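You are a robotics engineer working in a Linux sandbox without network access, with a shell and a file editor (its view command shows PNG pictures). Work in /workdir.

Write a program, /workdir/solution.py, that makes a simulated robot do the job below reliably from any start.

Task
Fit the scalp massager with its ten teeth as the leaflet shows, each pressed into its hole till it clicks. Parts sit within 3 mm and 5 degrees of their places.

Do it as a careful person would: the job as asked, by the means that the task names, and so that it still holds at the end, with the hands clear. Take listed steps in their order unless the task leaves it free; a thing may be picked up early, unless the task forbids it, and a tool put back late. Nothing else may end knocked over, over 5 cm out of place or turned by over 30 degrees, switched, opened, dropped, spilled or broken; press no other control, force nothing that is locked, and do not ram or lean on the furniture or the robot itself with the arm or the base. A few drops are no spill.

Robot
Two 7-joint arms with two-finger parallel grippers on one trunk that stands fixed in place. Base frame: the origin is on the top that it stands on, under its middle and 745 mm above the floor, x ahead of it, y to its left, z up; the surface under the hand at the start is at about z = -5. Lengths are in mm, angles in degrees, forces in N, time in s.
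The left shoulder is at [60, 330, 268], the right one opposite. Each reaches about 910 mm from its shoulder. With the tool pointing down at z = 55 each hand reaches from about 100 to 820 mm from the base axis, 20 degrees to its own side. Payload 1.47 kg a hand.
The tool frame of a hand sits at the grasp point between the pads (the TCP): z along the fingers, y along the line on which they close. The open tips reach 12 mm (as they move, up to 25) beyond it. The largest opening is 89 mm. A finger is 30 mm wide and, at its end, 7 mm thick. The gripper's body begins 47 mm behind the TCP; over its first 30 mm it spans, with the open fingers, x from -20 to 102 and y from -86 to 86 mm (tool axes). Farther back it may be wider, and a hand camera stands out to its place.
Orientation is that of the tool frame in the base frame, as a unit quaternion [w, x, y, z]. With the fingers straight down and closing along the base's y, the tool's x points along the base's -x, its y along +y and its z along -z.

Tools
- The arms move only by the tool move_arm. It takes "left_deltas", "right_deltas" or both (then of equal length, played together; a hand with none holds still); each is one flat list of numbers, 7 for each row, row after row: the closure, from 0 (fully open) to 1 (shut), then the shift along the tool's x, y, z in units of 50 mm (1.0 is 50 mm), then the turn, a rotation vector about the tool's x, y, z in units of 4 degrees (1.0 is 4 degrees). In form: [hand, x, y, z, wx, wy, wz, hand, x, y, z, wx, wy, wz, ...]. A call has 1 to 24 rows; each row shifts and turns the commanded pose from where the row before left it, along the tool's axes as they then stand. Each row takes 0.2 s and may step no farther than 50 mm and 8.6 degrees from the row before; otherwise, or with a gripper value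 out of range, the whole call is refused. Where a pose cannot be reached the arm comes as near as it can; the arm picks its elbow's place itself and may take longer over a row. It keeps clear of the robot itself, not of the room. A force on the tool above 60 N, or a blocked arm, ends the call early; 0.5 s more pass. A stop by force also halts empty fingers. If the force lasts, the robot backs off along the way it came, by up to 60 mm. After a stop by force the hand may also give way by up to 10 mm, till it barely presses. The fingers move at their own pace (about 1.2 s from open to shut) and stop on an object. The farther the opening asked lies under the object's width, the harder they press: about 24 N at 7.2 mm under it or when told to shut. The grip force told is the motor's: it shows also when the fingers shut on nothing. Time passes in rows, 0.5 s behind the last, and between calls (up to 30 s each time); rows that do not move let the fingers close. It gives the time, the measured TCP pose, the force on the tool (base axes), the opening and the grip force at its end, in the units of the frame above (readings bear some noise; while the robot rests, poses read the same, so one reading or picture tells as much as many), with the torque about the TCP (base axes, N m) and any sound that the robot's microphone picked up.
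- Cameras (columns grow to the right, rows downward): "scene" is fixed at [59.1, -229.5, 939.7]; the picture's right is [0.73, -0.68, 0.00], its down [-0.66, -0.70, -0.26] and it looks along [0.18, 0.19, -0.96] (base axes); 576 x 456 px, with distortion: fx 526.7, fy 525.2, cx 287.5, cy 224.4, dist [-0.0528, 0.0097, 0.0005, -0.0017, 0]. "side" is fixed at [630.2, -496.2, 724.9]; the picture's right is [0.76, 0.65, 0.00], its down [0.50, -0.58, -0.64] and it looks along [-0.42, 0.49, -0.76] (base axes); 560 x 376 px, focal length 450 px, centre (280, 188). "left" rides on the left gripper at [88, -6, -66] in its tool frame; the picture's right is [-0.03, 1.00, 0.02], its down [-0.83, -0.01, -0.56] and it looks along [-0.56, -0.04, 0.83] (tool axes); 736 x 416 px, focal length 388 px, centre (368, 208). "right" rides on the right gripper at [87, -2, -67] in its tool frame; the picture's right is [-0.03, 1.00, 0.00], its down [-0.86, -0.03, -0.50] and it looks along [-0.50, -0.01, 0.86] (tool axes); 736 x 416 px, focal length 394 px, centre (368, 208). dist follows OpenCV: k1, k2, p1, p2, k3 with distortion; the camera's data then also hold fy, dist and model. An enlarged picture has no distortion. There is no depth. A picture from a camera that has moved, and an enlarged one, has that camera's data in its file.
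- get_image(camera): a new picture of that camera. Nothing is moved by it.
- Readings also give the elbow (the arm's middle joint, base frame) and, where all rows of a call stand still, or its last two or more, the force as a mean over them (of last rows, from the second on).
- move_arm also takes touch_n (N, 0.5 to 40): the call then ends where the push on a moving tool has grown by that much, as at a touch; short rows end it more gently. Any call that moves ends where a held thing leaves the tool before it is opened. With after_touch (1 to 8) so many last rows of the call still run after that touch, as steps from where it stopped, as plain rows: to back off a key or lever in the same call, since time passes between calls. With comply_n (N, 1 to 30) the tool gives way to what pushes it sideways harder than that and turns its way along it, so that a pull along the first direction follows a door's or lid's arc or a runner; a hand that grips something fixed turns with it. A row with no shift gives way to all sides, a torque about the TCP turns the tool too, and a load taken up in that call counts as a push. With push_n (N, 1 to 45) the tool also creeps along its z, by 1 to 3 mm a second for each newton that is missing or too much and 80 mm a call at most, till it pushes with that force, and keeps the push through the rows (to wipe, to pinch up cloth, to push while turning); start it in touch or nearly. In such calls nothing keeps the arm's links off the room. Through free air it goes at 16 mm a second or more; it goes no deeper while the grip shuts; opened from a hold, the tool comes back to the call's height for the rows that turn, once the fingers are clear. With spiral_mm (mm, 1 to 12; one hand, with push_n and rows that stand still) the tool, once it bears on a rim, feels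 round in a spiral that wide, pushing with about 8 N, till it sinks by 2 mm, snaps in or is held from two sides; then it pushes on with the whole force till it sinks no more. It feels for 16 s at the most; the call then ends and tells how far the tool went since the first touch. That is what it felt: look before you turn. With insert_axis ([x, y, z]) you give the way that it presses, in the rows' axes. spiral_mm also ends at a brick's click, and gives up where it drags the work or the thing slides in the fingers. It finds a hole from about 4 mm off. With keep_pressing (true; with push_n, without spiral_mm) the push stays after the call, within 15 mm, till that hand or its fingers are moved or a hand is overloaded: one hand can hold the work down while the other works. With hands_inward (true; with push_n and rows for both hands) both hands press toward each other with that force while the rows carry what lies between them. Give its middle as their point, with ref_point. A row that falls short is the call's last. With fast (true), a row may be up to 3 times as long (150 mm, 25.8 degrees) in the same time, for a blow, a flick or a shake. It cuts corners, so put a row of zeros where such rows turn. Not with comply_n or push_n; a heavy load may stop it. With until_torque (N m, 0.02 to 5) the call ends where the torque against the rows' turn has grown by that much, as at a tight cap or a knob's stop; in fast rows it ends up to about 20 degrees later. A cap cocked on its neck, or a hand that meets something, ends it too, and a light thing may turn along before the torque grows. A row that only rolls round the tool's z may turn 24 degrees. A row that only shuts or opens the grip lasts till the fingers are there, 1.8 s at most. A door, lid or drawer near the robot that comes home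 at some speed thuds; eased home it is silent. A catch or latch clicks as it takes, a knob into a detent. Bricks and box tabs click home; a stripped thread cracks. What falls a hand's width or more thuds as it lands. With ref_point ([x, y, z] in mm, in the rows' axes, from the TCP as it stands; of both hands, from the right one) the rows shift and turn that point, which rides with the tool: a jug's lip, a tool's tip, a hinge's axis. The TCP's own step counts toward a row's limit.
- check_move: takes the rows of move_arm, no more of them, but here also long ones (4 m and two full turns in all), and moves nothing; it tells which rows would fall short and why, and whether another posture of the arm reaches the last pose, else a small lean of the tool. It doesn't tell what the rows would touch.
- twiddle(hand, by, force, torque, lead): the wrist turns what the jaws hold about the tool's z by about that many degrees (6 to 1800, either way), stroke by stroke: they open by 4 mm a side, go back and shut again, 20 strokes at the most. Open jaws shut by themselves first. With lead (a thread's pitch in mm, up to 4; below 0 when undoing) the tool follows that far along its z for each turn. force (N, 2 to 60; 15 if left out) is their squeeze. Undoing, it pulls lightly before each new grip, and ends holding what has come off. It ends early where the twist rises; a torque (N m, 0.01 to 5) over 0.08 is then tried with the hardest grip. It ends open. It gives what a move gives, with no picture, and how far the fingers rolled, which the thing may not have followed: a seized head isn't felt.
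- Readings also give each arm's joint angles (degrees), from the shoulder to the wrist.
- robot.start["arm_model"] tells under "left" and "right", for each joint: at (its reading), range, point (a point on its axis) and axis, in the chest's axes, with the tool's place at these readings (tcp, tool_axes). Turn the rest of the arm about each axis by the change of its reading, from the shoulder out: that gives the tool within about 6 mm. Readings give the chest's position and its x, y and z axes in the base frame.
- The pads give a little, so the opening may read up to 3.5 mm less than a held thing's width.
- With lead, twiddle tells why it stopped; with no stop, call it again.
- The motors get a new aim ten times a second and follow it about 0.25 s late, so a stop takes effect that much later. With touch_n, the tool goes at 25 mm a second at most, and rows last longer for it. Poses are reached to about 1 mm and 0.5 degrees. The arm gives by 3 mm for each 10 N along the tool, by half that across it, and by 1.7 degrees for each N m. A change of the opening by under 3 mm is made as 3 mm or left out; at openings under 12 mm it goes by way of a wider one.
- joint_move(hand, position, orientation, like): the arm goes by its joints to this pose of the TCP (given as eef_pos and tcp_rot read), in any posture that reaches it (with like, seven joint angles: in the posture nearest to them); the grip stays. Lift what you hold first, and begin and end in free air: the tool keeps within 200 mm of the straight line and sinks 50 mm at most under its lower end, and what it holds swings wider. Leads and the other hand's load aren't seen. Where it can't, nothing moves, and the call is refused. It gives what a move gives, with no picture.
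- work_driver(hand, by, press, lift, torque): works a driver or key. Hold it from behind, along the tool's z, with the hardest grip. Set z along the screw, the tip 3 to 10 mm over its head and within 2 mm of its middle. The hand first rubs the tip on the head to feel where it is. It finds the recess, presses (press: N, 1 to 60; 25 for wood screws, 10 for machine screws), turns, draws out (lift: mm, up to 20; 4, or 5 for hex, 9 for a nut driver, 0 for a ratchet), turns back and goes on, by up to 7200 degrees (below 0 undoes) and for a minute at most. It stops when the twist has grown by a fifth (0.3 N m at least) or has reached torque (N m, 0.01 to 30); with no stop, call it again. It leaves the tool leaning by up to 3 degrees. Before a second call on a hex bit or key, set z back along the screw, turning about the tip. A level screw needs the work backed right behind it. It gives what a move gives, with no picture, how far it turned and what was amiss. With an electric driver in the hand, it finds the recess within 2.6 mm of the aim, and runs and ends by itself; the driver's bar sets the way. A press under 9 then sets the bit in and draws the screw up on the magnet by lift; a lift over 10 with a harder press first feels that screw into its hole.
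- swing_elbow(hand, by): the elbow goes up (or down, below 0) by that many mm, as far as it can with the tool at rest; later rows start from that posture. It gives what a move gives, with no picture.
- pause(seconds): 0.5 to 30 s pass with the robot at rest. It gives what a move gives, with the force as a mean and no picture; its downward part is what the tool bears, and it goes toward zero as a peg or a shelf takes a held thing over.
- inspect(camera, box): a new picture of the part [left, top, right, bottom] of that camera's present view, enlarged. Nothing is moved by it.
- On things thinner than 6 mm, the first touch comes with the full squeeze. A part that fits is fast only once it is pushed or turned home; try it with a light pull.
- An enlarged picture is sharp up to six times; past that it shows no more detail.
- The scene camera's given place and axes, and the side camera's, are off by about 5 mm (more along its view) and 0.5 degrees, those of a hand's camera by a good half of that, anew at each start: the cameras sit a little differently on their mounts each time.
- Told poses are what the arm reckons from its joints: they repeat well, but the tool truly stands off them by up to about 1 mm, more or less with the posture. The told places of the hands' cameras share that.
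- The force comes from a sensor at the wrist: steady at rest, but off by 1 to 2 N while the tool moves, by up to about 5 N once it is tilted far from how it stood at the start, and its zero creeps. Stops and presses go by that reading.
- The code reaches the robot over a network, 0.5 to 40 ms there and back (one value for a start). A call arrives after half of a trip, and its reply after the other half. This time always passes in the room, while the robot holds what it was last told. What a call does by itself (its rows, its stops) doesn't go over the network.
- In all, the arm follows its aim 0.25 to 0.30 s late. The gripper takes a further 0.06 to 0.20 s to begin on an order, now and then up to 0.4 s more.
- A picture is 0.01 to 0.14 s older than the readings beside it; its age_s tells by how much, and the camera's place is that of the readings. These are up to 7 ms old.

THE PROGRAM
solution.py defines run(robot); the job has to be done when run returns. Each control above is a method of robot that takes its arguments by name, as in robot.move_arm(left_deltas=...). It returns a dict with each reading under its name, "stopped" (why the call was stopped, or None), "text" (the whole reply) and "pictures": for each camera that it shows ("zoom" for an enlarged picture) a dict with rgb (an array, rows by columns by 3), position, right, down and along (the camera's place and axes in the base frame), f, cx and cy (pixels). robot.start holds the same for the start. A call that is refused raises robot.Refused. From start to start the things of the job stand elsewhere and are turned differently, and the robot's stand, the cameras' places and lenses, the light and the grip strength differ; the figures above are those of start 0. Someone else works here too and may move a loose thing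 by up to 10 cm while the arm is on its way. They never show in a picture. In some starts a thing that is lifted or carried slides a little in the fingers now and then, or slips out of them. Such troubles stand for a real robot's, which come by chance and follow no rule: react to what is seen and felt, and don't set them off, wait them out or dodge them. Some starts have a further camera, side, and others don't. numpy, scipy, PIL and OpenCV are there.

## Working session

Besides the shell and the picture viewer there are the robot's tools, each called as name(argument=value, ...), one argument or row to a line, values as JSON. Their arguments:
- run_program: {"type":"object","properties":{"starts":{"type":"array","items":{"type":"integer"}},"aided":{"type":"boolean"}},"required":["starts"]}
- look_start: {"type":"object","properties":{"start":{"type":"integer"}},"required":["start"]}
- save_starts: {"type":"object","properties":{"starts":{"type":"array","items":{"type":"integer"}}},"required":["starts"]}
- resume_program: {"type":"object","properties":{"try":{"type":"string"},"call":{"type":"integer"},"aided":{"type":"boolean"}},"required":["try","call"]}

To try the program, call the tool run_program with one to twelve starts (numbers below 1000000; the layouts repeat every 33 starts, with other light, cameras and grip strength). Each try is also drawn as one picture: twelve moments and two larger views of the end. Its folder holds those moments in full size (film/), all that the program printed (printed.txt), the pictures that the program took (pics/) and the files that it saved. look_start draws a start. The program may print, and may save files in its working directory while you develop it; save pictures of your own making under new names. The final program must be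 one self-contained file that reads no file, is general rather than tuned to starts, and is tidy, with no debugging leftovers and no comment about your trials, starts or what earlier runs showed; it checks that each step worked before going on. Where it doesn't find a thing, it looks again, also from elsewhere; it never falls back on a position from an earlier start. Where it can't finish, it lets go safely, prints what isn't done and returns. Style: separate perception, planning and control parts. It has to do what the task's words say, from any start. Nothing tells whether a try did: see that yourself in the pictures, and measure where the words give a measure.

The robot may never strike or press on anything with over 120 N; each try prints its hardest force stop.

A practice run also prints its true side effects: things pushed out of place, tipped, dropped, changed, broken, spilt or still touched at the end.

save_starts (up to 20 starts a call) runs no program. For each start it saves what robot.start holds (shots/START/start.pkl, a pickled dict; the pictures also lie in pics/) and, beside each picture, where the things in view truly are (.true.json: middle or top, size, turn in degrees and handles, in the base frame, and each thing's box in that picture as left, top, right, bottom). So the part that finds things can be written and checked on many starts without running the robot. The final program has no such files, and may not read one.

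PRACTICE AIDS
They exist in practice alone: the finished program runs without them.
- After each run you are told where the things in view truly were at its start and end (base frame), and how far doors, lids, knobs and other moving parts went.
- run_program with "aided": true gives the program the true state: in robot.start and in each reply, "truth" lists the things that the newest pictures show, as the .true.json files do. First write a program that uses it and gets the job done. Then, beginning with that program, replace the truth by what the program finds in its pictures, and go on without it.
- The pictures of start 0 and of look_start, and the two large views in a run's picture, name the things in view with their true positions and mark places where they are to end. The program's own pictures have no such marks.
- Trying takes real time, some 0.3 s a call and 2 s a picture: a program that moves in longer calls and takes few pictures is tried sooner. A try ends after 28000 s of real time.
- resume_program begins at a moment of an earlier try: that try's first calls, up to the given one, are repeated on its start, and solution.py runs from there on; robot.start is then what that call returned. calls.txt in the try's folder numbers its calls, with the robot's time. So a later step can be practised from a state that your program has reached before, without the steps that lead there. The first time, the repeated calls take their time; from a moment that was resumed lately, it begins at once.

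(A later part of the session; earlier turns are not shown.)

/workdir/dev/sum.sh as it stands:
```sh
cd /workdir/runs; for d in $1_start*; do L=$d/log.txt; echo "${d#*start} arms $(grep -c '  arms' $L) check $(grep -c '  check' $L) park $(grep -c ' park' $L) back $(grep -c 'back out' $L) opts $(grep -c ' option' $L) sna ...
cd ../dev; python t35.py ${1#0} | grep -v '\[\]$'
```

run_program(
  starts=[254,248,252,181,18,266,267,269,272,276,280,289],
)

```text
start 254: the program ran to its end; ended at 915 s after 614 calls; force stops 0; side effects: none; picture: runs/035_start254/film.png
truly, at the start (base frame, mm): long wooden tooth middle [168.0, 174.0, 33.0], turned -161.0 degrees; medium wooden tooth middle [214.0, 161.0, 29.0], turned -1.0 degrees; short wooden tooth middle [56.0, -157.0, 25.0], turned -104.0 degrees; medium wooden tooth middle [109.0, -219.0, 29.0], turned -82.0 degrees; long wooden tooth middle [100.0, -173.0, 33.0], turned -74.0 degrees; long wooden tooth middle [247.0, 192.0, 33.0], turned 171.0 degrees; medium wooden tooth middle [156.0, 218.0, 29.0], turned -147.0 degrees; short wooden tooth middle [119.0, 233.0, 1.0], turned 82.0 degrees; medium wooden tooth middle [201.0, 205.0, 29.0], turned 10.0 degrees; long wooden tooth middle [145.0, -190.0, 33.0], turned 114.0 degrees; leaflet middle [400.0, 59.0, 122.0], turned -108.0 degrees; muslin middle [270.0, 483.0, 17.0], its own corners [[335.0, 412.0, -4.0], [336.0, 528.0, -3.0], [233.0, 545.0, -4.0], [209.0, 369.0, -4.0]], 21% lying open; tooth rack middle [196.0, 186.0, 5.0], turned -106.0 degrees
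truly, at the end (base frame, mm): long wooden tooth middle [143.0, 14.0, 34.0], turned 158.0 degrees; medium wooden tooth middle [155.0, 70.0, 30.0], turned 125.0 degrees; short wooden tooth middle [129.0, 65.0, 26.0], turned 168.0 degrees; medium wooden tooth middle [125.0, 47.0, 30.0], turned 174.0 degrees; long wooden tooth middle [121.0, 29.0, 34.0], turned -70.0 degrees; long wooden tooth middle [159.0, 88.0, 34.0], turned -49.0 degrees; medium wooden tooth middle [133.0, 84.0, 30.0], turned -24.0 degrees; short wooden tooth middle [151.0, 51.0, 26.0], turned -28.0 degrees; medium wooden tooth middle [147.0, 33.0, 30.0], turned -104.0 degrees; long wooden tooth middle [137.0, 102.0, 34.0], turned -56.0 degrees; wooden massager back middle [130.0, 13.0, 8.0], turned -102.0 degrees; green rubber mat middle [130.0, 12.0, -2.0], turned -102.0 degrees; tooth rack middle [219.0, 166.0, 5.0], turned -103.0 degrees; tooth rack middle [94.0, -192.0, 5.0], turned -110.0 degrees; yellow coarse sieve middle [5.0, 720.0, 7.0], turned -105.0 degrees; leaflet middle [400.0, 59.0, 122.0], turned -108.0 degrees
At hole 3 of the near row: the left arm fell short of its goal.
All ten teeth have clicked home.

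start 248: the program ran to its end; ended at 786 s after 2245 calls; force stops 0; side effects: none; picture: runs/035_start248/film.png
truly, at the start (base frame, mm): long wooden tooth middle [173.0, -108.0, 30.0], turned 43.0 degrees; medium wooden tooth middle [174.0, 322.0, 26.0], turned -21.0 degrees; short wooden tooth middle [270.0, 335.0, -1.0], turned 81.0 degrees; medium wooden tooth middle [188.0, 279.0, 26.0], turned 8.0 degrees; long wooden tooth middle [219.0, 312.0, 30.0], turned -138.0 degrees; long wooden tooth middle [234.0, 269.0, 30.0], turned -57.0 degrees; medium wooden tooth middle [143.0, -143.0, 26.0], turned -90.0 degrees; short wooden tooth middle [152.0, 340.0, -1.0], turned 170.0 degrees; medium wooden tooth middle [127.0, -100.0, 26.0], turned -118.0 degrees; long wooden tooth middle [265.0, 302.0, 30.0], turned 117.0 degrees; leaflet middle [410.0, -7.0, 135.0], turned -93.0 degrees; wooden massager back middle [172.0, 64.0, 6.0], turned -101.0 degrees; muslin middle [306.0, 570.0, 15.0], its own corners [[370.0, 499.0, -6.0], [372.0, 614.0, -5.0], [269.0, 632.0, -6.0], [244.0, 456.0, -6.0]], 21% lying open; green rubber mat middle [172.0, 63.0, -4.0], turned -101.0 degrees; tooth rack middle [124.0, -119.0, 3.0], turned -100.0 degrees; tooth rack middle [215.0, 293.0, 3.0], turned -102.0 degrees
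truly, at the end (base frame, mm): long wooden tooth middle [173.0, -108.0, 30.0], turned 43.0 degrees; medium wooden tooth middle [205.0, 327.0, 26.0], turned -21.0 degrees; short wooden tooth middle [191.0, 101.0, 24.0], turned -25.0 degrees; medium wooden tooth middle [219.0, 285.0, 26.0], turned 7.0 degrees; long wooden tooth middle [250.0, 317.0, 30.0], turned -138.0 degrees; long wooden tooth middle [265.0, 275.0, 30.0], turned -58.0 degrees; medium wooden tooth middle [143.0, -143.0, 26.0], turned -90.0 degrees; short wooden tooth middle [154.0, 339.0, -1.0], turned -19.0 degrees; medium wooden tooth middle [127.0, -100.0, 26.0], turned -118.0 degrees; long wooden tooth middle [297.0, 308.0, 30.0], turned 117.0 degrees; tooth rack middle [246.0, 298.0, 3.0], turned -102.0 degrees; leaflet middle [410.0, -7.0, 135.0], turned -93.0 degrees; muslin middle [306.0, 570.0, 15.0], its own corners [[370.0, 499.0, -6.0], [372.0, 614.0, -5.0], [269.0, 632.0, -6.0], [244.0, 456.0, -6.0]], 21% lying open; wooden massager back middle [171.0, 64.0, 6.0], turned -100.0 degrees; green rubber mat middle [172.0, 63.0, -4.0], turned -101.0 degrees; small steel beaker middle [255.0, 734.0, 19.0], turned -123.0 degrees
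At hole 3 of the near row: no short tooth is in reach.
CRASH SystemExit('DEV limit')

start 252: the program ran to its end; ended at 984 s after 599 calls; force stops 0; side effects: none; picture: runs/035_start252/film.png
truly, at the start (base frame, mm): long wooden tooth middle [266.0, 328.0, 34.0], turned -170.0 degrees; medium wooden tooth middle [273.0, 282.0, 30.0], turned 113.0 degrees; short wooden tooth middle [340.0, 265.0, 2.0], turned -103.0 degrees; medium wooden tooth middle [309.0, 310.0, 30.0], turned 29.0 degrees; long wooden tooth middle [208.0, -119.0, 34.0], turned 41.0 degrees; long wooden tooth middle [222.0, 346.0, 34.0], turned 146.0 degrees; medium wooden tooth middle [167.0, -95.0, 30.0], turned 67.0 degrees; short wooden tooth middle [219.0, 270.0, 2.0], turned 162.0 degrees; medium wooden tooth middle [168.0, -141.0, 30.0], turned 168.0 degrees; long wooden tooth middle [229.0, 300.0, 34.0], turned -161.0 degrees; leaflet middle [434.0, -27.0, 124.0], turned -92.0 degrees; tooth rack middle [258.0, 310.0, 7.0], turned -112.0 degrees; wooden massager back middle [232.0, 99.0, 9.0], turned -111.0 degrees; green rubber mat middle [231.0, 98.0, -1.0], turned -111.0 degrees; muslin middle [375.0, 577.0, 18.0], its own corners [[438.0, 504.0, -2.0], [442.0, 619.0, -1.0], [339.0, 640.0, -2.0], [310.0, 464.0, -2.0]], 21% lying open
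truly, at the end (base frame, mm): long wooden tooth middle [246.0, 97.0, 36.0], turned 81.0 degrees; medium wooden tooth middle [234.0, 133.0, 32.0], turned -23.0 degrees; short wooden tooth middle [260.0, 132.0, 28.0], turned -110.0 degrees; medium wooden tooth middle [248.0, 167.0, 32.0], turned -83.0 degrees; long wooden tooth middle [275.0, 166.0, 36.0], turned 59.0 degrees; long wooden tooth middle [227.0, 115.0, 36.0], turned 20.0 degrees; medium wooden tooth middle [267.0, 149.0, 32.0], turned 26.0 degrees; short wooden tooth middle [241.0, 150.0, 28.0], turned -172.0 degrees; medium wooden tooth middle [253.0, 115.0, 32.0], turned 11.0 degrees; long wooden tooth middle [255.0, 184.0, 36.0], turned 102.0 degrees; wooden massager back middle [233.0, 99.0, 9.0], turned -113.0 degrees; green rubber mat middle [231.0, 98.0, -1.0], turned -111.0 degrees; leaflet middle [434.0, -27.0, 124.0], turned -92.0 degrees; tooth rack middle [258.0, 311.0, 7.0], turned -113.0 degrees; tooth rack middle [158.0, -112.0, 7.0], turned -120.0 degrees
At hole 4 of the near row: the left arm was stopped on its way (stopped in row 5 (left hand): the held thing left the tool; the commanded po
At hole 4 of the near row: the tooth slipped out of the fingers.
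At hole 4 of the near row: the fingers did not get the loose tooth.
All ten teeth have clicked home.

start 181: the program ran to its end; ended at 806 s after 523 calls; force stops 0; side effects: none; picture: runs/035_start181/film.png
truly, at the start (base frame, mm): long wooden tooth middle [276.0, 14.0, 25.0], turned 73.0 degrees; medium wooden tooth middle [192.0, 384.0, 22.0], turned 88.0 degrees; short wooden tooth middle [166.0, 337.0, -5.0], turned -160.0 degrees; medium wooden tooth middle [320.0, 5.0, 22.0], turned 70.0 degrees; long wooden tooth middle [211.0, 423.0, 25.0], turned -47.0 degrees; long wooden tooth middle [291.0, -27.0, 25.0], turned -26.0 degrees; medium wooden tooth middle [256.0, 426.0, 22.0], turned 173.0 degrees; short wooden tooth middle [232.0, 22.0, 18.0], turned 125.0 degrees; medium wooden tooth middle [236.0, 387.0, 22.0], turned 153.0 degrees; long wooden tooth middle [247.0, -19.0, 25.0], turned 39.0 degrees; orange rice basket middle [15.0, 783.0, 11.0], turned -118.0 degrees; small steel beaker middle [100.0, 815.0, 18.0], turned -48.0 degrees; muslin middle [197.0, 682.0, 11.0], its own corners [[282.0, 637.0, -9.0], [243.0, 746.0, -8.0], [140.0, 728.0, -9.0], [178.0, 553.0, -9.0]], 21% lying open; yellow coarse sieve middle [-106.0, 767.0, 2.0], turned -26.0 degrees; leaflet middle [460.0, 249.0, 115.0], turned -72.0 degrees; teal soaking cup middle [26.0, 940.0, 14.0], turned -127.0 degrees
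truly, at the end (base frame, mm): long wooden tooth middle [271.0, 274.0, 27.0], turned 80.0 degrees; medium wooden tooth middle [243.0, 233.0, 23.0], turned 1.0 degrees; short wooden tooth middle [267.0, 239.0, 19.0], turned -96.0 degrees; medium wooden tooth middle [269.0, 257.0, 23.0], turned 124.0 degrees; long wooden tooth middle [241.0, 215.0, 27.0], turned 169.0 degrees; long wooden tooth middle [263.0, 204.0, 27.0], turned -122.0 degrees; medium wooden tooth middle [265.0, 221.0, 23.0], turned 43.0 degrees; short wooden tooth middle [245.0, 250.0, 19.0], turned 132.0 degrees; medium wooden tooth middle [247.0, 268.0, 23.0], turned 142.0 degrees; long wooden tooth middle [249.0, 286.0, 27.0], turned 48.0 degrees; wooden massager back middle [251.0, 202.0, 2.0], turned -96.0 degrees; green rubber mat middle [246.0, 200.0, -8.0], turned -94.0 degrees; leaflet middle [460.0, 249.0, 115.0], turned -72.0 degrees; yellow coarse sieve middle [-106.0, 767.0, 2.0], turned -26.0 degrees; tooth rack middle [211.0, 435.0, -1.0], turned -90.0 degrees; tooth rack middle [273.0, -5.0, -1.0], turned -101.0 degrees
All ten teeth have clicked home.

start 18: the program ran to its end; ended at 980 s after 583 calls; force stops 0; side effects: none; picture: runs/035_start18/film.png
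truly, at the start (base frame, mm): long wooden tooth middle [178.0, -106.0, 30.0], turned -24.0 degrees; medium wooden tooth middle [199.0, 374.0, 26.0], turned 67.0 degrees; short wooden tooth middle [241.0, 413.0, -4.0], turned -114.0 degrees; medium wooden tooth middle [270.0, 322.0, 26.0], turned 80.0 degrees; long wooden tooth middle [164.0, -58.0, 30.0], turned -38.0 degrees; long wooden tooth middle [300.0, 362.0, 30.0], turned 147.0 degrees; medium wooden tooth middle [213.0, -71.0, 26.0], turned 131.0 degrees; short wooden tooth middle [192.0, 303.0, -4.0], turned 173.0 degrees; medium wooden tooth middle [219.0, 329.0, 26.0], turned -176.0 degrees; long wooden tooth middle [250.0, 368.0, 30.0], turned 149.0 degrees; leaflet middle [458.0, 12.0, 131.0], turned -83.0 degrees; orange rice basket middle [184.0, 777.0, 11.0], turned -65.0 degrees; yellow coarse sieve middle [82.0, 872.0, 3.0], turned -118.0 degrees; small steel beaker middle [293.0, 774.0, 18.0], turned -106.0 degrees; wooden massager back middle [212.0, 146.0, 3.0], turned -101.0 degrees; green rubber mat middle [212.0, 145.0, -7.0], turned -101.0 degrees
truly, at the end (base frame, mm): long wooden tooth middle [203.0, 163.0, 32.0], turned 176.0 degrees; medium wooden tooth middle [207.0, 182.0, 27.0], turned -53.0 degrees; short wooden tooth middle [235.0, 187.0, 23.0], turned 170.0 degrees; medium wooden tooth middle [231.0, 167.0, 27.0], turned -23.0 degrees; long wooden tooth middle [243.0, 227.0, 32.0], turned -167.0 degrees; long wooden tooth middle [227.0, 147.0, 32.0], turned 32.0 degrees; medium wooden tooth middle [239.0, 207.0, 27.0], turned 15.0 degrees; short wooden tooth middle [211.0, 202.0, 23.0], turned -149.0 degrees; medium wooden tooth middle [215.0, 222.0, 27.0], turned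 96.0 degrees; long wooden tooth middle [219.0, 242.0, 32.0], turned 30.0 degrees; wooden massager back middle [213.0, 146.0, 3.0], turned -101.0 degrees; green rubber mat middle [212.0, 145.0, -7.0], turned -101.0 degrees; tooth rack middle [251.0, 377.0, 1.0], turned -98.0 degrees; leaflet middle [458.0, 12.0, 131.0], turned -83.0 degrees; tooth rack middle [159.0, -79.0, 1.0], turned -105.0 degrees; yellow coarse sieve middle [82.0, 872.0, 3.0], turned -118.0 degrees
At hole 3 of the far row: the tooth slipped out of the fingers.
All ten teeth have clicked home.

start 266: the program ran to its end; ended at 608 s after 427 calls; force stops 0; side effects: none; picture: runs/035_start266/film.png
truly, at the start (base frame, mm): long wooden tooth middle [93.0, -30.0, 30.0], turned 29.0 degrees; medium wooden tooth middle [91.0, -77.0, 26.0], turned -95.0 degrees; short wooden tooth middle [382.0, 349.0, -3.0], turned -120.0 degrees; medium wooden tooth middle [133.0, -57.0, 26.0], turned -175.0 degrees; long wooden tooth middle [348.0, 301.0, 30.0], turned -6.0 degrees; long wooden tooth middle [173.0, -84.0, 30.0], turned 63.0 degrees; medium wooden tooth middle [388.0, 274.0, 26.0], turned -65.0 degrees; short wooden tooth middle [412.0, 211.0, -3.0], turned 47.0 degrees; medium wooden tooth middle [131.0, -104.0, 26.0], turned 157.0 degrees; long wooden tooth middle [345.0, 255.0, 30.0], turned 107.0 degrees; leaflet middle [426.0, -22.0, 125.0], turned -119.0 degrees; wooden massager back middle [252.0, 105.0, 5.0], turned -115.0 degrees; muslin middle [542.0, 470.0, 14.0], its own corners [[573.0, 379.0, -7.0], [620.0, 485.0, -6.0], [533.0, 542.0, -7.0], [440.0, 390.0, -7.0]], 21% lying open; green rubber mat middle [251.0, 104.0, -5.0], turned -115.0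 degrees; tooth rack middle [337.0, 285.0, 2.0], turned -125.0 degrees; orange rice basket middle [464.0, 655.0, 14.0], turned -121.0 degrees
truly, at the end (base frame, mm): long wooden tooth middle [247.0, 122.0, 31.0], turned -71.0 degrees; medium wooden tooth middle [255.0, 140.0, 27.0], turned 167.0 degrees; short wooden tooth middle [282.0, 137.0, 23.0], turned 80.0 degrees; medium wooden tooth middle [273.0, 120.0, 27.0], turned 85.0 degrees; long wooden tooth middle [265.0, 103.0, 31.0], turned -122.0 degrees; long wooden tooth middle [279.0, 191.0, 31.0], turned 67.0 degrees; medium wooden tooth middle [290.0, 155.0, 27.0], turned -1.0 degrees; short wooden tooth middle [263.0, 157.0, 23.0], turned -70.0 degrees; medium wooden tooth middle [271.0, 174.0, 27.0], turned 176.0 degrees; long wooden tooth middle [298.0, 172.0, 31.0], turned -172.0 degrees; wooden massager back middle [252.0, 105.0, 5.0], turned -115.0 degrees; green rubber mat middle [251.0, 104.0, -5.0], turned -115.0 degrees; leaflet middle [426.0, -22.0, 125.0], turned -119.0 degrees; tooth rack middle [337.0, 285.0, 2.0], turned -125.0 degrees; tooth rack middle [122.0, -74.0, 2.0], turned -124.0 degrees
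All ten teeth have clicked home.

start 267: the program ran to its end; ended at 750 s after 484 calls; force stops 0; side effects: none; picture: runs/035_start267/film.png
truly, at the start (base frame, mm): long wooden tooth middle [288.0, -304.0, 30.0], turned 136.0 degrees; medium wooden tooth middle [316.0, 76.0, 25.0], turned 62.0 degrees; short wooden tooth middle [191.0, 134.0, -5.0], turned 89.0 degrees; medium wooden tooth middle [315.0, -345.0, 25.0], turned 172.0 degrees; long wooden tooth middle [216.0, 63.0, 30.0], turned -144.0 degrees; long wooden tooth middle [236.0, 108.0, 30.0], turned 87.0 degrees; medium wooden tooth middle [286.0, 114.0, 25.0], turned -107.0 degrees; short wooden tooth middle [184.0, 102.0, -5.0], turned 97.0 degrees; medium wooden tooth middle [266.0, 69.0, 25.0], turned 71.0 degrees; long wooden tooth middle [264.0, -347.0, 30.0], turned 149.0 degrees; leaflet middle [520.0, -18.0, 130.0], turned -67.0 degrees; wooden massager back middle [273.0, -107.0, 3.0], turned -83.0 degrees; green rubber mat middle [274.0, -108.0, -8.0], turned -83.0 degrees; tooth rack middle [264.0, 90.0, 0.0], turned 97.0 degrees; tooth rack middle [314.0, -324.0, 0.0], turned 92.0 degrees; muslin middle [255.0, 383.0, 11.0], its own corners [[339.0, 337.0, -9.0], [302.0, 446.0, -8.0], [199.0, 430.0, -9.0], [233.0, 255.0, -9.0]], 21% lying open
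truly, at the end (base frame, mm): long wooden tooth middle [245.0, -16.0, 30.0], turned -126.0 degrees; medium wooden tooth middle [276.0, -42.0, 26.0], turned 146.0 degrees; short wooden tooth middle [278.0, -62.0, 22.0], turned 20.0 degrees; medium wooden tooth middle [254.0, -76.0, 26.0], turned 119.0 degrees; long wooden tooth middle [273.0, -22.0, 30.0], turned 74.0 degrees; long wooden tooth middle [284.0, -102.0, 30.0], turned 66.0 degrees; medium wooden tooth middle [248.0, -36.0, 26.0], turned -23.0 degrees; short wooden tooth middle [251.0, -56.0, 22.0], turned -53.0 degrees; medium wooden tooth middle [281.0, -82.0, 26.0], turned 19.0 degrees; long wooden tooth middle [257.0, -95.0, 30.0], turned -140.0 degrees; wooden massager back middle [272.0, -107.0, 3.0], turned -82.0 degrees; green rubber mat middle [274.0, -108.0, -8.0], turned -83.0 degrees; tooth rack middle [266.0, 90.0, 0.0], turned 98.0 degrees; leaflet middle [520.0, -18.0, 130.0], turned -67.0 degrees; tooth rack middle [314.0, -324.0, 0.0], turned 92.0 degrees; muslin middle [255.0, 383.0, 11.0], its own corners [[339.0, 337.0, -9.0], [302.0, 446.0, -8.0], [199.0, 430.0, -9.0], [233.0, 255.0, -9.0]], 21% lying open
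At hole 3 of the far row: the fingers did not get the loose tooth.
All ten teeth have clicked home.

start 269: the program ran to its end; ended at 834 s after 524 calls; force stops 0; side effects: none; picture: runs/035_start269/film.png
truly, at the start (base frame, mm): long wooden tooth middle [272.0, 92.0, 36.0], turned 26.0 degrees; medium wooden tooth middle [319.0, 94.0, 32.0], turned 92.0 degrees; short wooden tooth middle [195.0, 147.0, 3.0], turned -79.0 degrees; medium wooden tooth middle [246.0, 131.0, 32.0], turned -105.0 degrees; long wooden tooth middle [224.0, 90.0, 36.0], turned 5.0 degrees; long wooden tooth middle [317.0, -338.0, 36.0], turned 50.0 degrees; medium wooden tooth middle [276.0, -363.0, 32.0], turned -74.0 degrees; short wooden tooth middle [297.0, 169.0, 3.0], turned -161.0 degrees; medium wooden tooth middle [276.0, -316.0, 32.0], turned -20.0 degrees; long wooden tooth middle [294.0, 133.0, 36.0], turned 172.0 degrees; leaflet middle [501.0, -187.0, 138.0], turned -89.0 degrees; tooth rack middle [307.0, -321.0, 8.0], turned 121.0 degrees; tooth rack middle [271.0, 112.0, 8.0], turned 92.0 degrees
truly, at the end (base frame, mm): long wooden tooth middle [286.0, 0.0, 37.0], turned -133.0 degrees; medium wooden tooth middle [288.0, -19.0, 33.0], turned 36.0 degrees; short wooden tooth middle [263.0, -30.0, 29.0], turned 168.0 degrees; medium wooden tooth middle [290.0, -57.0, 33.0], turned -161.0 degrees; long wooden tooth middle [261.0, 7.0, 37.0], turned 48.0 degrees; long wooden tooth middle [266.0, -68.0, 37.0], turned 22.0 degrees; medium wooden tooth middle [262.0, -11.0, 33.0], turned 20.0 degrees; short wooden tooth middle [289.0, -38.0, 29.0], turned -87.0 degrees; medium wooden tooth middle [265.0, -49.0, 33.0], turned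 77.0 degrees; long wooden tooth middle [292.0, -75.0, 37.0], turned 132.0 degrees; wooden massager back middle [279.0, -80.0, 10.0], turned -86.0 degrees; green rubber mat middle [276.0, -81.0, 0.0], turned -85.0 degrees; tooth rack middle [271.0, 112.0, 8.0], turned 92.0 degrees; leaflet middle [501.0, -187.0, 138.0], turned -89.0 degrees; tooth rack middle [307.0, -321.0, 8.0], turned 121.0 degrees; muslin middle [276.0, 411.0, 20.0], its own corners [[358.0, 361.0, -1.0], [326.0, 472.0, 0.0], [222.0, 459.0, -1.0], [250.0, 284.0, -1.0]], 21% lying open
At hole 1 of the near row: the right arm was stopped on its way (stopped in row 5 (right hand): the held thing left the tool; the commanded 
At hole 1 of the near row: the tooth slipped out of the fingers.
All ten teeth have clicked home.

start 272: the simulator could not run this start; take another

start 276: the program ran to its end; ended at 583 s after 415 calls; force stops 0; side effects: none; picture: runs/035_start276/film.png
truly, at the start (base frame, mm): long wooden tooth middle [272.0, 91.0, 34.0], turned 42.0 degrees; medium wooden tooth middle [291.0, -324.0, 30.0], turned 9.0 degrees; short wooden tooth middle [204.0, 157.0, 0.0], turned 100.0 degrees; medium wooden tooth middle [239.0, 127.0, 30.0], turned 143.0 degrees; long wooden tooth middle [288.0, 137.0, 34.0], turned -169.0 degrees; long wooden tooth middle [339.0, -313.0, 34.0], turned -122.0 degrees; medium wooden tooth middle [355.0, -267.0, 30.0], turned 149.0 degrees; short wooden tooth middle [239.0, 45.0, 0.0], turned -78.0 degrees; medium wooden tooth middle [306.0, -278.0, 30.0], turned 144.0 degrees; long wooden tooth middle [257.0, -289.0, 34.0], turned -31.0 degrees; leaflet middle [535.0, -146.0, 128.0], turned -85.0 degrees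; tooth rack middle [310.0, -298.0, 5.0], turned -77.0 degrees; tooth rack middle [243.0, 107.0, 5.0], turned -79.0 degrees; wooden massager back middle [266.0, -93.0, 7.0], turned -82.0 degrees; green rubber mat middle [266.0, -94.0, -3.0], turned -82.0 degrees
truly, at the end (base frame, mm): long wooden tooth middle [271.0, -7.0, 35.0], turned -116.0 degrees; medium wooden tooth middle [251.0, -59.0, 31.0], turned 108.0 degrees; short wooden tooth middle [276.0, -46.0, 27.0], turned 157.0 degrees; medium wooden tooth middle [278.0, -66.0, 31.0], turned 75.0 degrees; long wooden tooth middle [280.0, -85.0, 35.0], turned 168.0 degrees; long wooden tooth middle [244.0, 0.0, 35.0], turned -24.0 degrees; medium wooden tooth middle [273.0, -26.0, 31.0], turned -158.0 degrees; short wooden tooth middle [249.0, -39.0, 27.0], turned 68.0 degrees; medium wooden tooth middle [246.0, -20.0, 31.0], turned -104.0 degrees; long wooden tooth middle [253.0, -79.0, 35.0], turned 51.0 degrees; wooden massager back middle [268.0, -90.0, 7.0], turned -83.0 degrees; green rubber mat middle [266.0, -94.0, -3.0], turned -82.0 degrees; tooth rack middle [243.0, 107.0, 5.0], turned -79.0 degrees; tooth rack middle [311.0, -298.0, 5.0], turned -77.0 degrees; leaflet middle [535.0, -146.0, 128.0], turned -85.0 degrees; muslin middle [236.0, 397.0, 16.0], its own corners [[321.0, 353.0, -4.0], [282.0, 461.0, -4.0], [179.0, 442.0, -4.0], [218.0, 269.0, -4.0]], 21% lying open
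All ten teeth have clicked home.

start 280: the program ran to its end; ended at 712 s after 472 calls; force stops 0; side effects: none; picture: runs/035_start280/film.png
truly, at the start (base frame, mm): long wooden tooth middle [276.0, 14.0, 25.0], turned 73.0 degrees; medium wooden tooth middle [192.0, 384.0, 22.0], turned 88.0 degrees; short wooden tooth middle [166.0, 337.0, -5.0], turned -160.0 degrees; medium wooden tooth middle [320.0, 5.0, 22.0], turned 70.0 degrees; long wooden tooth middle [211.0, 423.0, 25.0], turned -47.0 degrees; long wooden tooth middle [291.0, -27.0, 25.0], turned -26.0 degrees; medium wooden tooth middle [256.0, 426.0, 22.0], turned 173.0 degrees; short wooden tooth middle [232.0, 22.0, 18.0], turned 125.0 degrees; medium wooden tooth middle [236.0, 387.0, 22.0], turned 153.0 degrees; long wooden tooth middle [247.0, -19.0, 25.0], turned 39.0 degrees; leaflet middle [460.0, 249.0, 115.0], turned -72.0 degrees; tooth rack middle [273.0, -5.0, -1.0], turned -101.0 degrees; orange rice basket middle [14.0, 783.0, 11.0], turned -118.0 degrees; small steel beaker middle [100.0, 815.0, 18.0], turned -48.0 degrees; muslin middle [197.0, 682.0, 11.0], its own corners [[281.0, 638.0, -9.0], [243.0, 746.0, -8.0], [140.0, 728.0, -9.0], [178.0, 554.0, -9.0]], 21% lying open; wooden massager back middle [246.0, 201.0, 2.0], turned -94.0 degrees
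truly, at the end (base frame, mm): long wooden tooth middle [269.0, 272.0, 27.0], turned 83.0 degrees; medium wooden tooth middle [242.0, 230.0, 23.0], turned -7.0 degrees; short wooden tooth middle [266.0, 237.0, 19.0], turned 71.0 degrees; medium wooden tooth middle [268.0, 254.0, 23.0], turned 131.0 degrees; long wooden tooth middle [241.0, 212.0, 27.0], turned -172.0 degrees; long wooden tooth middle [247.0, 283.0, 27.0], turned -16.0 degrees; medium wooden tooth middle [265.0, 219.0, 23.0], turned 18.0 degrees; short wooden tooth middle [244.0, 247.0, 19.0], turned 60.0 degrees; medium wooden tooth middle [245.0, 265.0, 23.0], turned 150.0 degrees; long wooden tooth middle [263.0, 201.0, 27.0], turned -174.0 degrees; wooden massager back middle [251.0, 199.0, 2.0], turned -95.0 degrees; green rubber mat middle [246.0, 200.0, -8.0], turned -94.0 degrees; leaflet middle [460.0, 249.0, 115.0], turned -72.0 degrees; tooth rack middle [213.0, 404.0, -1.0], turned -86.0 degrees; yellow coarse sieve middle [-107.0, 767.0, 2.0], turned -25.0 degrees; tooth rack middle [273.0, -5.0, -1.0], turned -101.0 degrees
At hole 5 of the far row: the left arm fell short of its goal.
All ten teeth have clicked home.

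start 289: the program ran to its end; ended at 1256 s after 707 calls; force stops 0; side effects: none; picture: runs/035_start289/film.png
truly, at the start (base frame, mm): long wooden tooth middle [174.0, 200.0, 31.0], turned -61.0 degrees; medium wooden tooth middle [55.0, -172.0, 27.0], turned -36.0 degrees; short wooden tooth middle [180.0, 269.0, -2.0], turned -180.0 degrees; medium wooden tooth middle [153.0, -168.0, 27.0], turned -9.0 degrees; long wooden tooth middle [150.0, 241.0, 31.0], turned -158.0 degrees; long wooden tooth middle [130.0, -210.0, 31.0], turned -128.0 degrees; medium wooden tooth middle [199.0, 240.0, 27.0], turned -45.0 degrees; short wooden tooth middle [223.0, 109.0, -2.0], turned -66.0 degrees; medium wooden tooth middle [81.0, -212.0, 27.0], turned 10.0 degrees; long wooden tooth middle [104.0, -170.0, 31.0], turned -153.0 degrees; leaflet middle [352.0, 108.0, 133.0], turned -99.0 degrees; muslin middle [215.0, 511.0, 14.0], its own corners [[285.0, 446.0, -6.0], [276.0, 561.0, -6.0], [173.0, 570.0, -6.0], [163.0, 392.0, -6.0]], 21% lying open; wooden massager back middle [115.0, 31.0, 5.0], turned -97.0 degrees; green rubber mat middle [115.0, 29.0, -5.0], turned -97.0 degrees; tooth rack middle [150.0, 220.0, 3.0], turned -91.0 degrees; small steel beaker middle [133.0, 658.0, 18.0], turned -83.0 degrees
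truly, at the end (base frame, mm): long wooden tooth middle [139.0, 108.0, 32.0], turned -99.0 degrees; medium wooden tooth middle [112.0, 102.0, 28.0], turned -15.0 degrees; short wooden tooth middle [109.0, 83.0, 24.0], turned 52.0 degrees; medium wooden tooth middle [136.0, 89.0, 28.0], turned -170.0 degrees; long wooden tooth middle [104.0, 45.0, 32.0], turned -25.0 degrees; long wooden tooth middle [115.0, 122.0, 32.0], turned 7.0 degrees; medium wooden tooth middle [130.0, 51.0, 28.0], turned -128.0 degrees; short wooden tooth middle [133.0, 70.0, 24.0], turned 81.0 degrees; medium wooden tooth middle [106.0, 64.0, 28.0], turned -104.0 degrees; long wooden tooth middle [128.0, 32.0, 32.0], turned 78.0 degrees; wooden massager back middle [114.0, 30.0, 5.0], turned -98.0 degrees; green rubber mat middle [115.0, 30.0, -5.0], turned -97.0 degrees; tooth rack middle [150.0, 220.0, 3.0], turned -91.0 degrees; leaflet middle [352.0, 108.0, 133.0], turned -99.0 degrees; tooth rack middle [105.0, -190.0, 3.0], turned -88.0 degrees; yellow coarse sieve middle [-69.0, 743.0, 5.0], turned -96.0 degrees
At hole 3 of the near row: the right arm fell short of its goal.
At hole 1 of the near row: the left arm was stopped on its way (stopped in row 4 (left hand): the held thing left the tool; the commanded po
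At hole 1 of the near row: the tooth slipped out of the fingers.
At hole 1 of the near row: the loose tooth points another way.
```

```bash
cd /workdir/dev; sh sum.sh 035 2>&1 | cut -c1-260 | head -120
```

```text
18 arms 1 check 0 park 23 back 0 opts 45 snaps 10 setbacks 1 cpu 158.8 | #583 !! All ten teeth have clicked home. | 
181 arms 6 check 6 park 17 back 0 opts 41 snaps 10 setbacks 0 cpu 125.4 | #523 !! All ten teeth have clicked home. | 
248 arms 204 check 2021 park 285 back 0 opts 113 snaps 1 setbacks 5 cpu 503.7 | #1878 !! At hole 3 of the near row: no short tooth | 
252 arms 8 check 12 park 22 back 0 opts 57 snaps 10 setbacks 3 cpu 194.5 | #598 !! All ten teeth have clicked home. | 
254 arms 0 check 11 park 17 back 0 opts 61 snaps 10 setbacks 1 cpu 135.1 | #614 !! All ten teeth have clicked home. | 
266 arms 0 check 0 park 14 back 0 opts 38 snaps 10 setbacks 0 cpu 61.6 | #427 !! All ten teeth have clicked home. | 
267 arms 0 check 0 park 15 back 0 opts 46 snaps 10 setbacks 2 cpu 172.9 | #484 !! All ten teeth have clicked home. | 
269 arms 0 check 0 park 15 back 0 opts 54 snaps 10 setbacks 2 cpu 130.4 | #524 !! All ten teeth have clicked home. | 
276 arms 0 check 0 park 7 back 0 opts 40 snaps 10 setbacks 0 cpu 61.4 | #415 !! All ten teeth have clicked home. | 
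280 arms 11 check 0 park 18 back 0 opts 41 snaps 10 setbacks 1 cpu 98.6 | #470 !! All ten teeth have clicked home. | 
289 arms 28 check 11 park 34 back 0 opts 64 snaps 10 setbacks 5 cpu 256.6 | #706 !! All ten teeth have clicked home. | 
```

```bash
cd /workdir; ls; ls runs 2>/dev/null | tail -15; wc -l src/*
```

```text
dev
pics
runs
shots
solution.py
src
start0
033_start254
033_start256
033_start258
033_start260
035_start18
035_start181
035_start248
035_start252
035_start254
035_start266
035_start267
035_start269
035_start276
035_start280
035_start289
    30 src/00_head.py
   117 src/05_geometry.py
   200 src/10_models.py
   190 src/20_view.py
   162 src/30_find.py
   217 src/40_measure.py
   114 src/45_stray.py
   697 src/50_plan.py
   200 src/60_rig.py
   848 src/70_job.py
  2775 total
```

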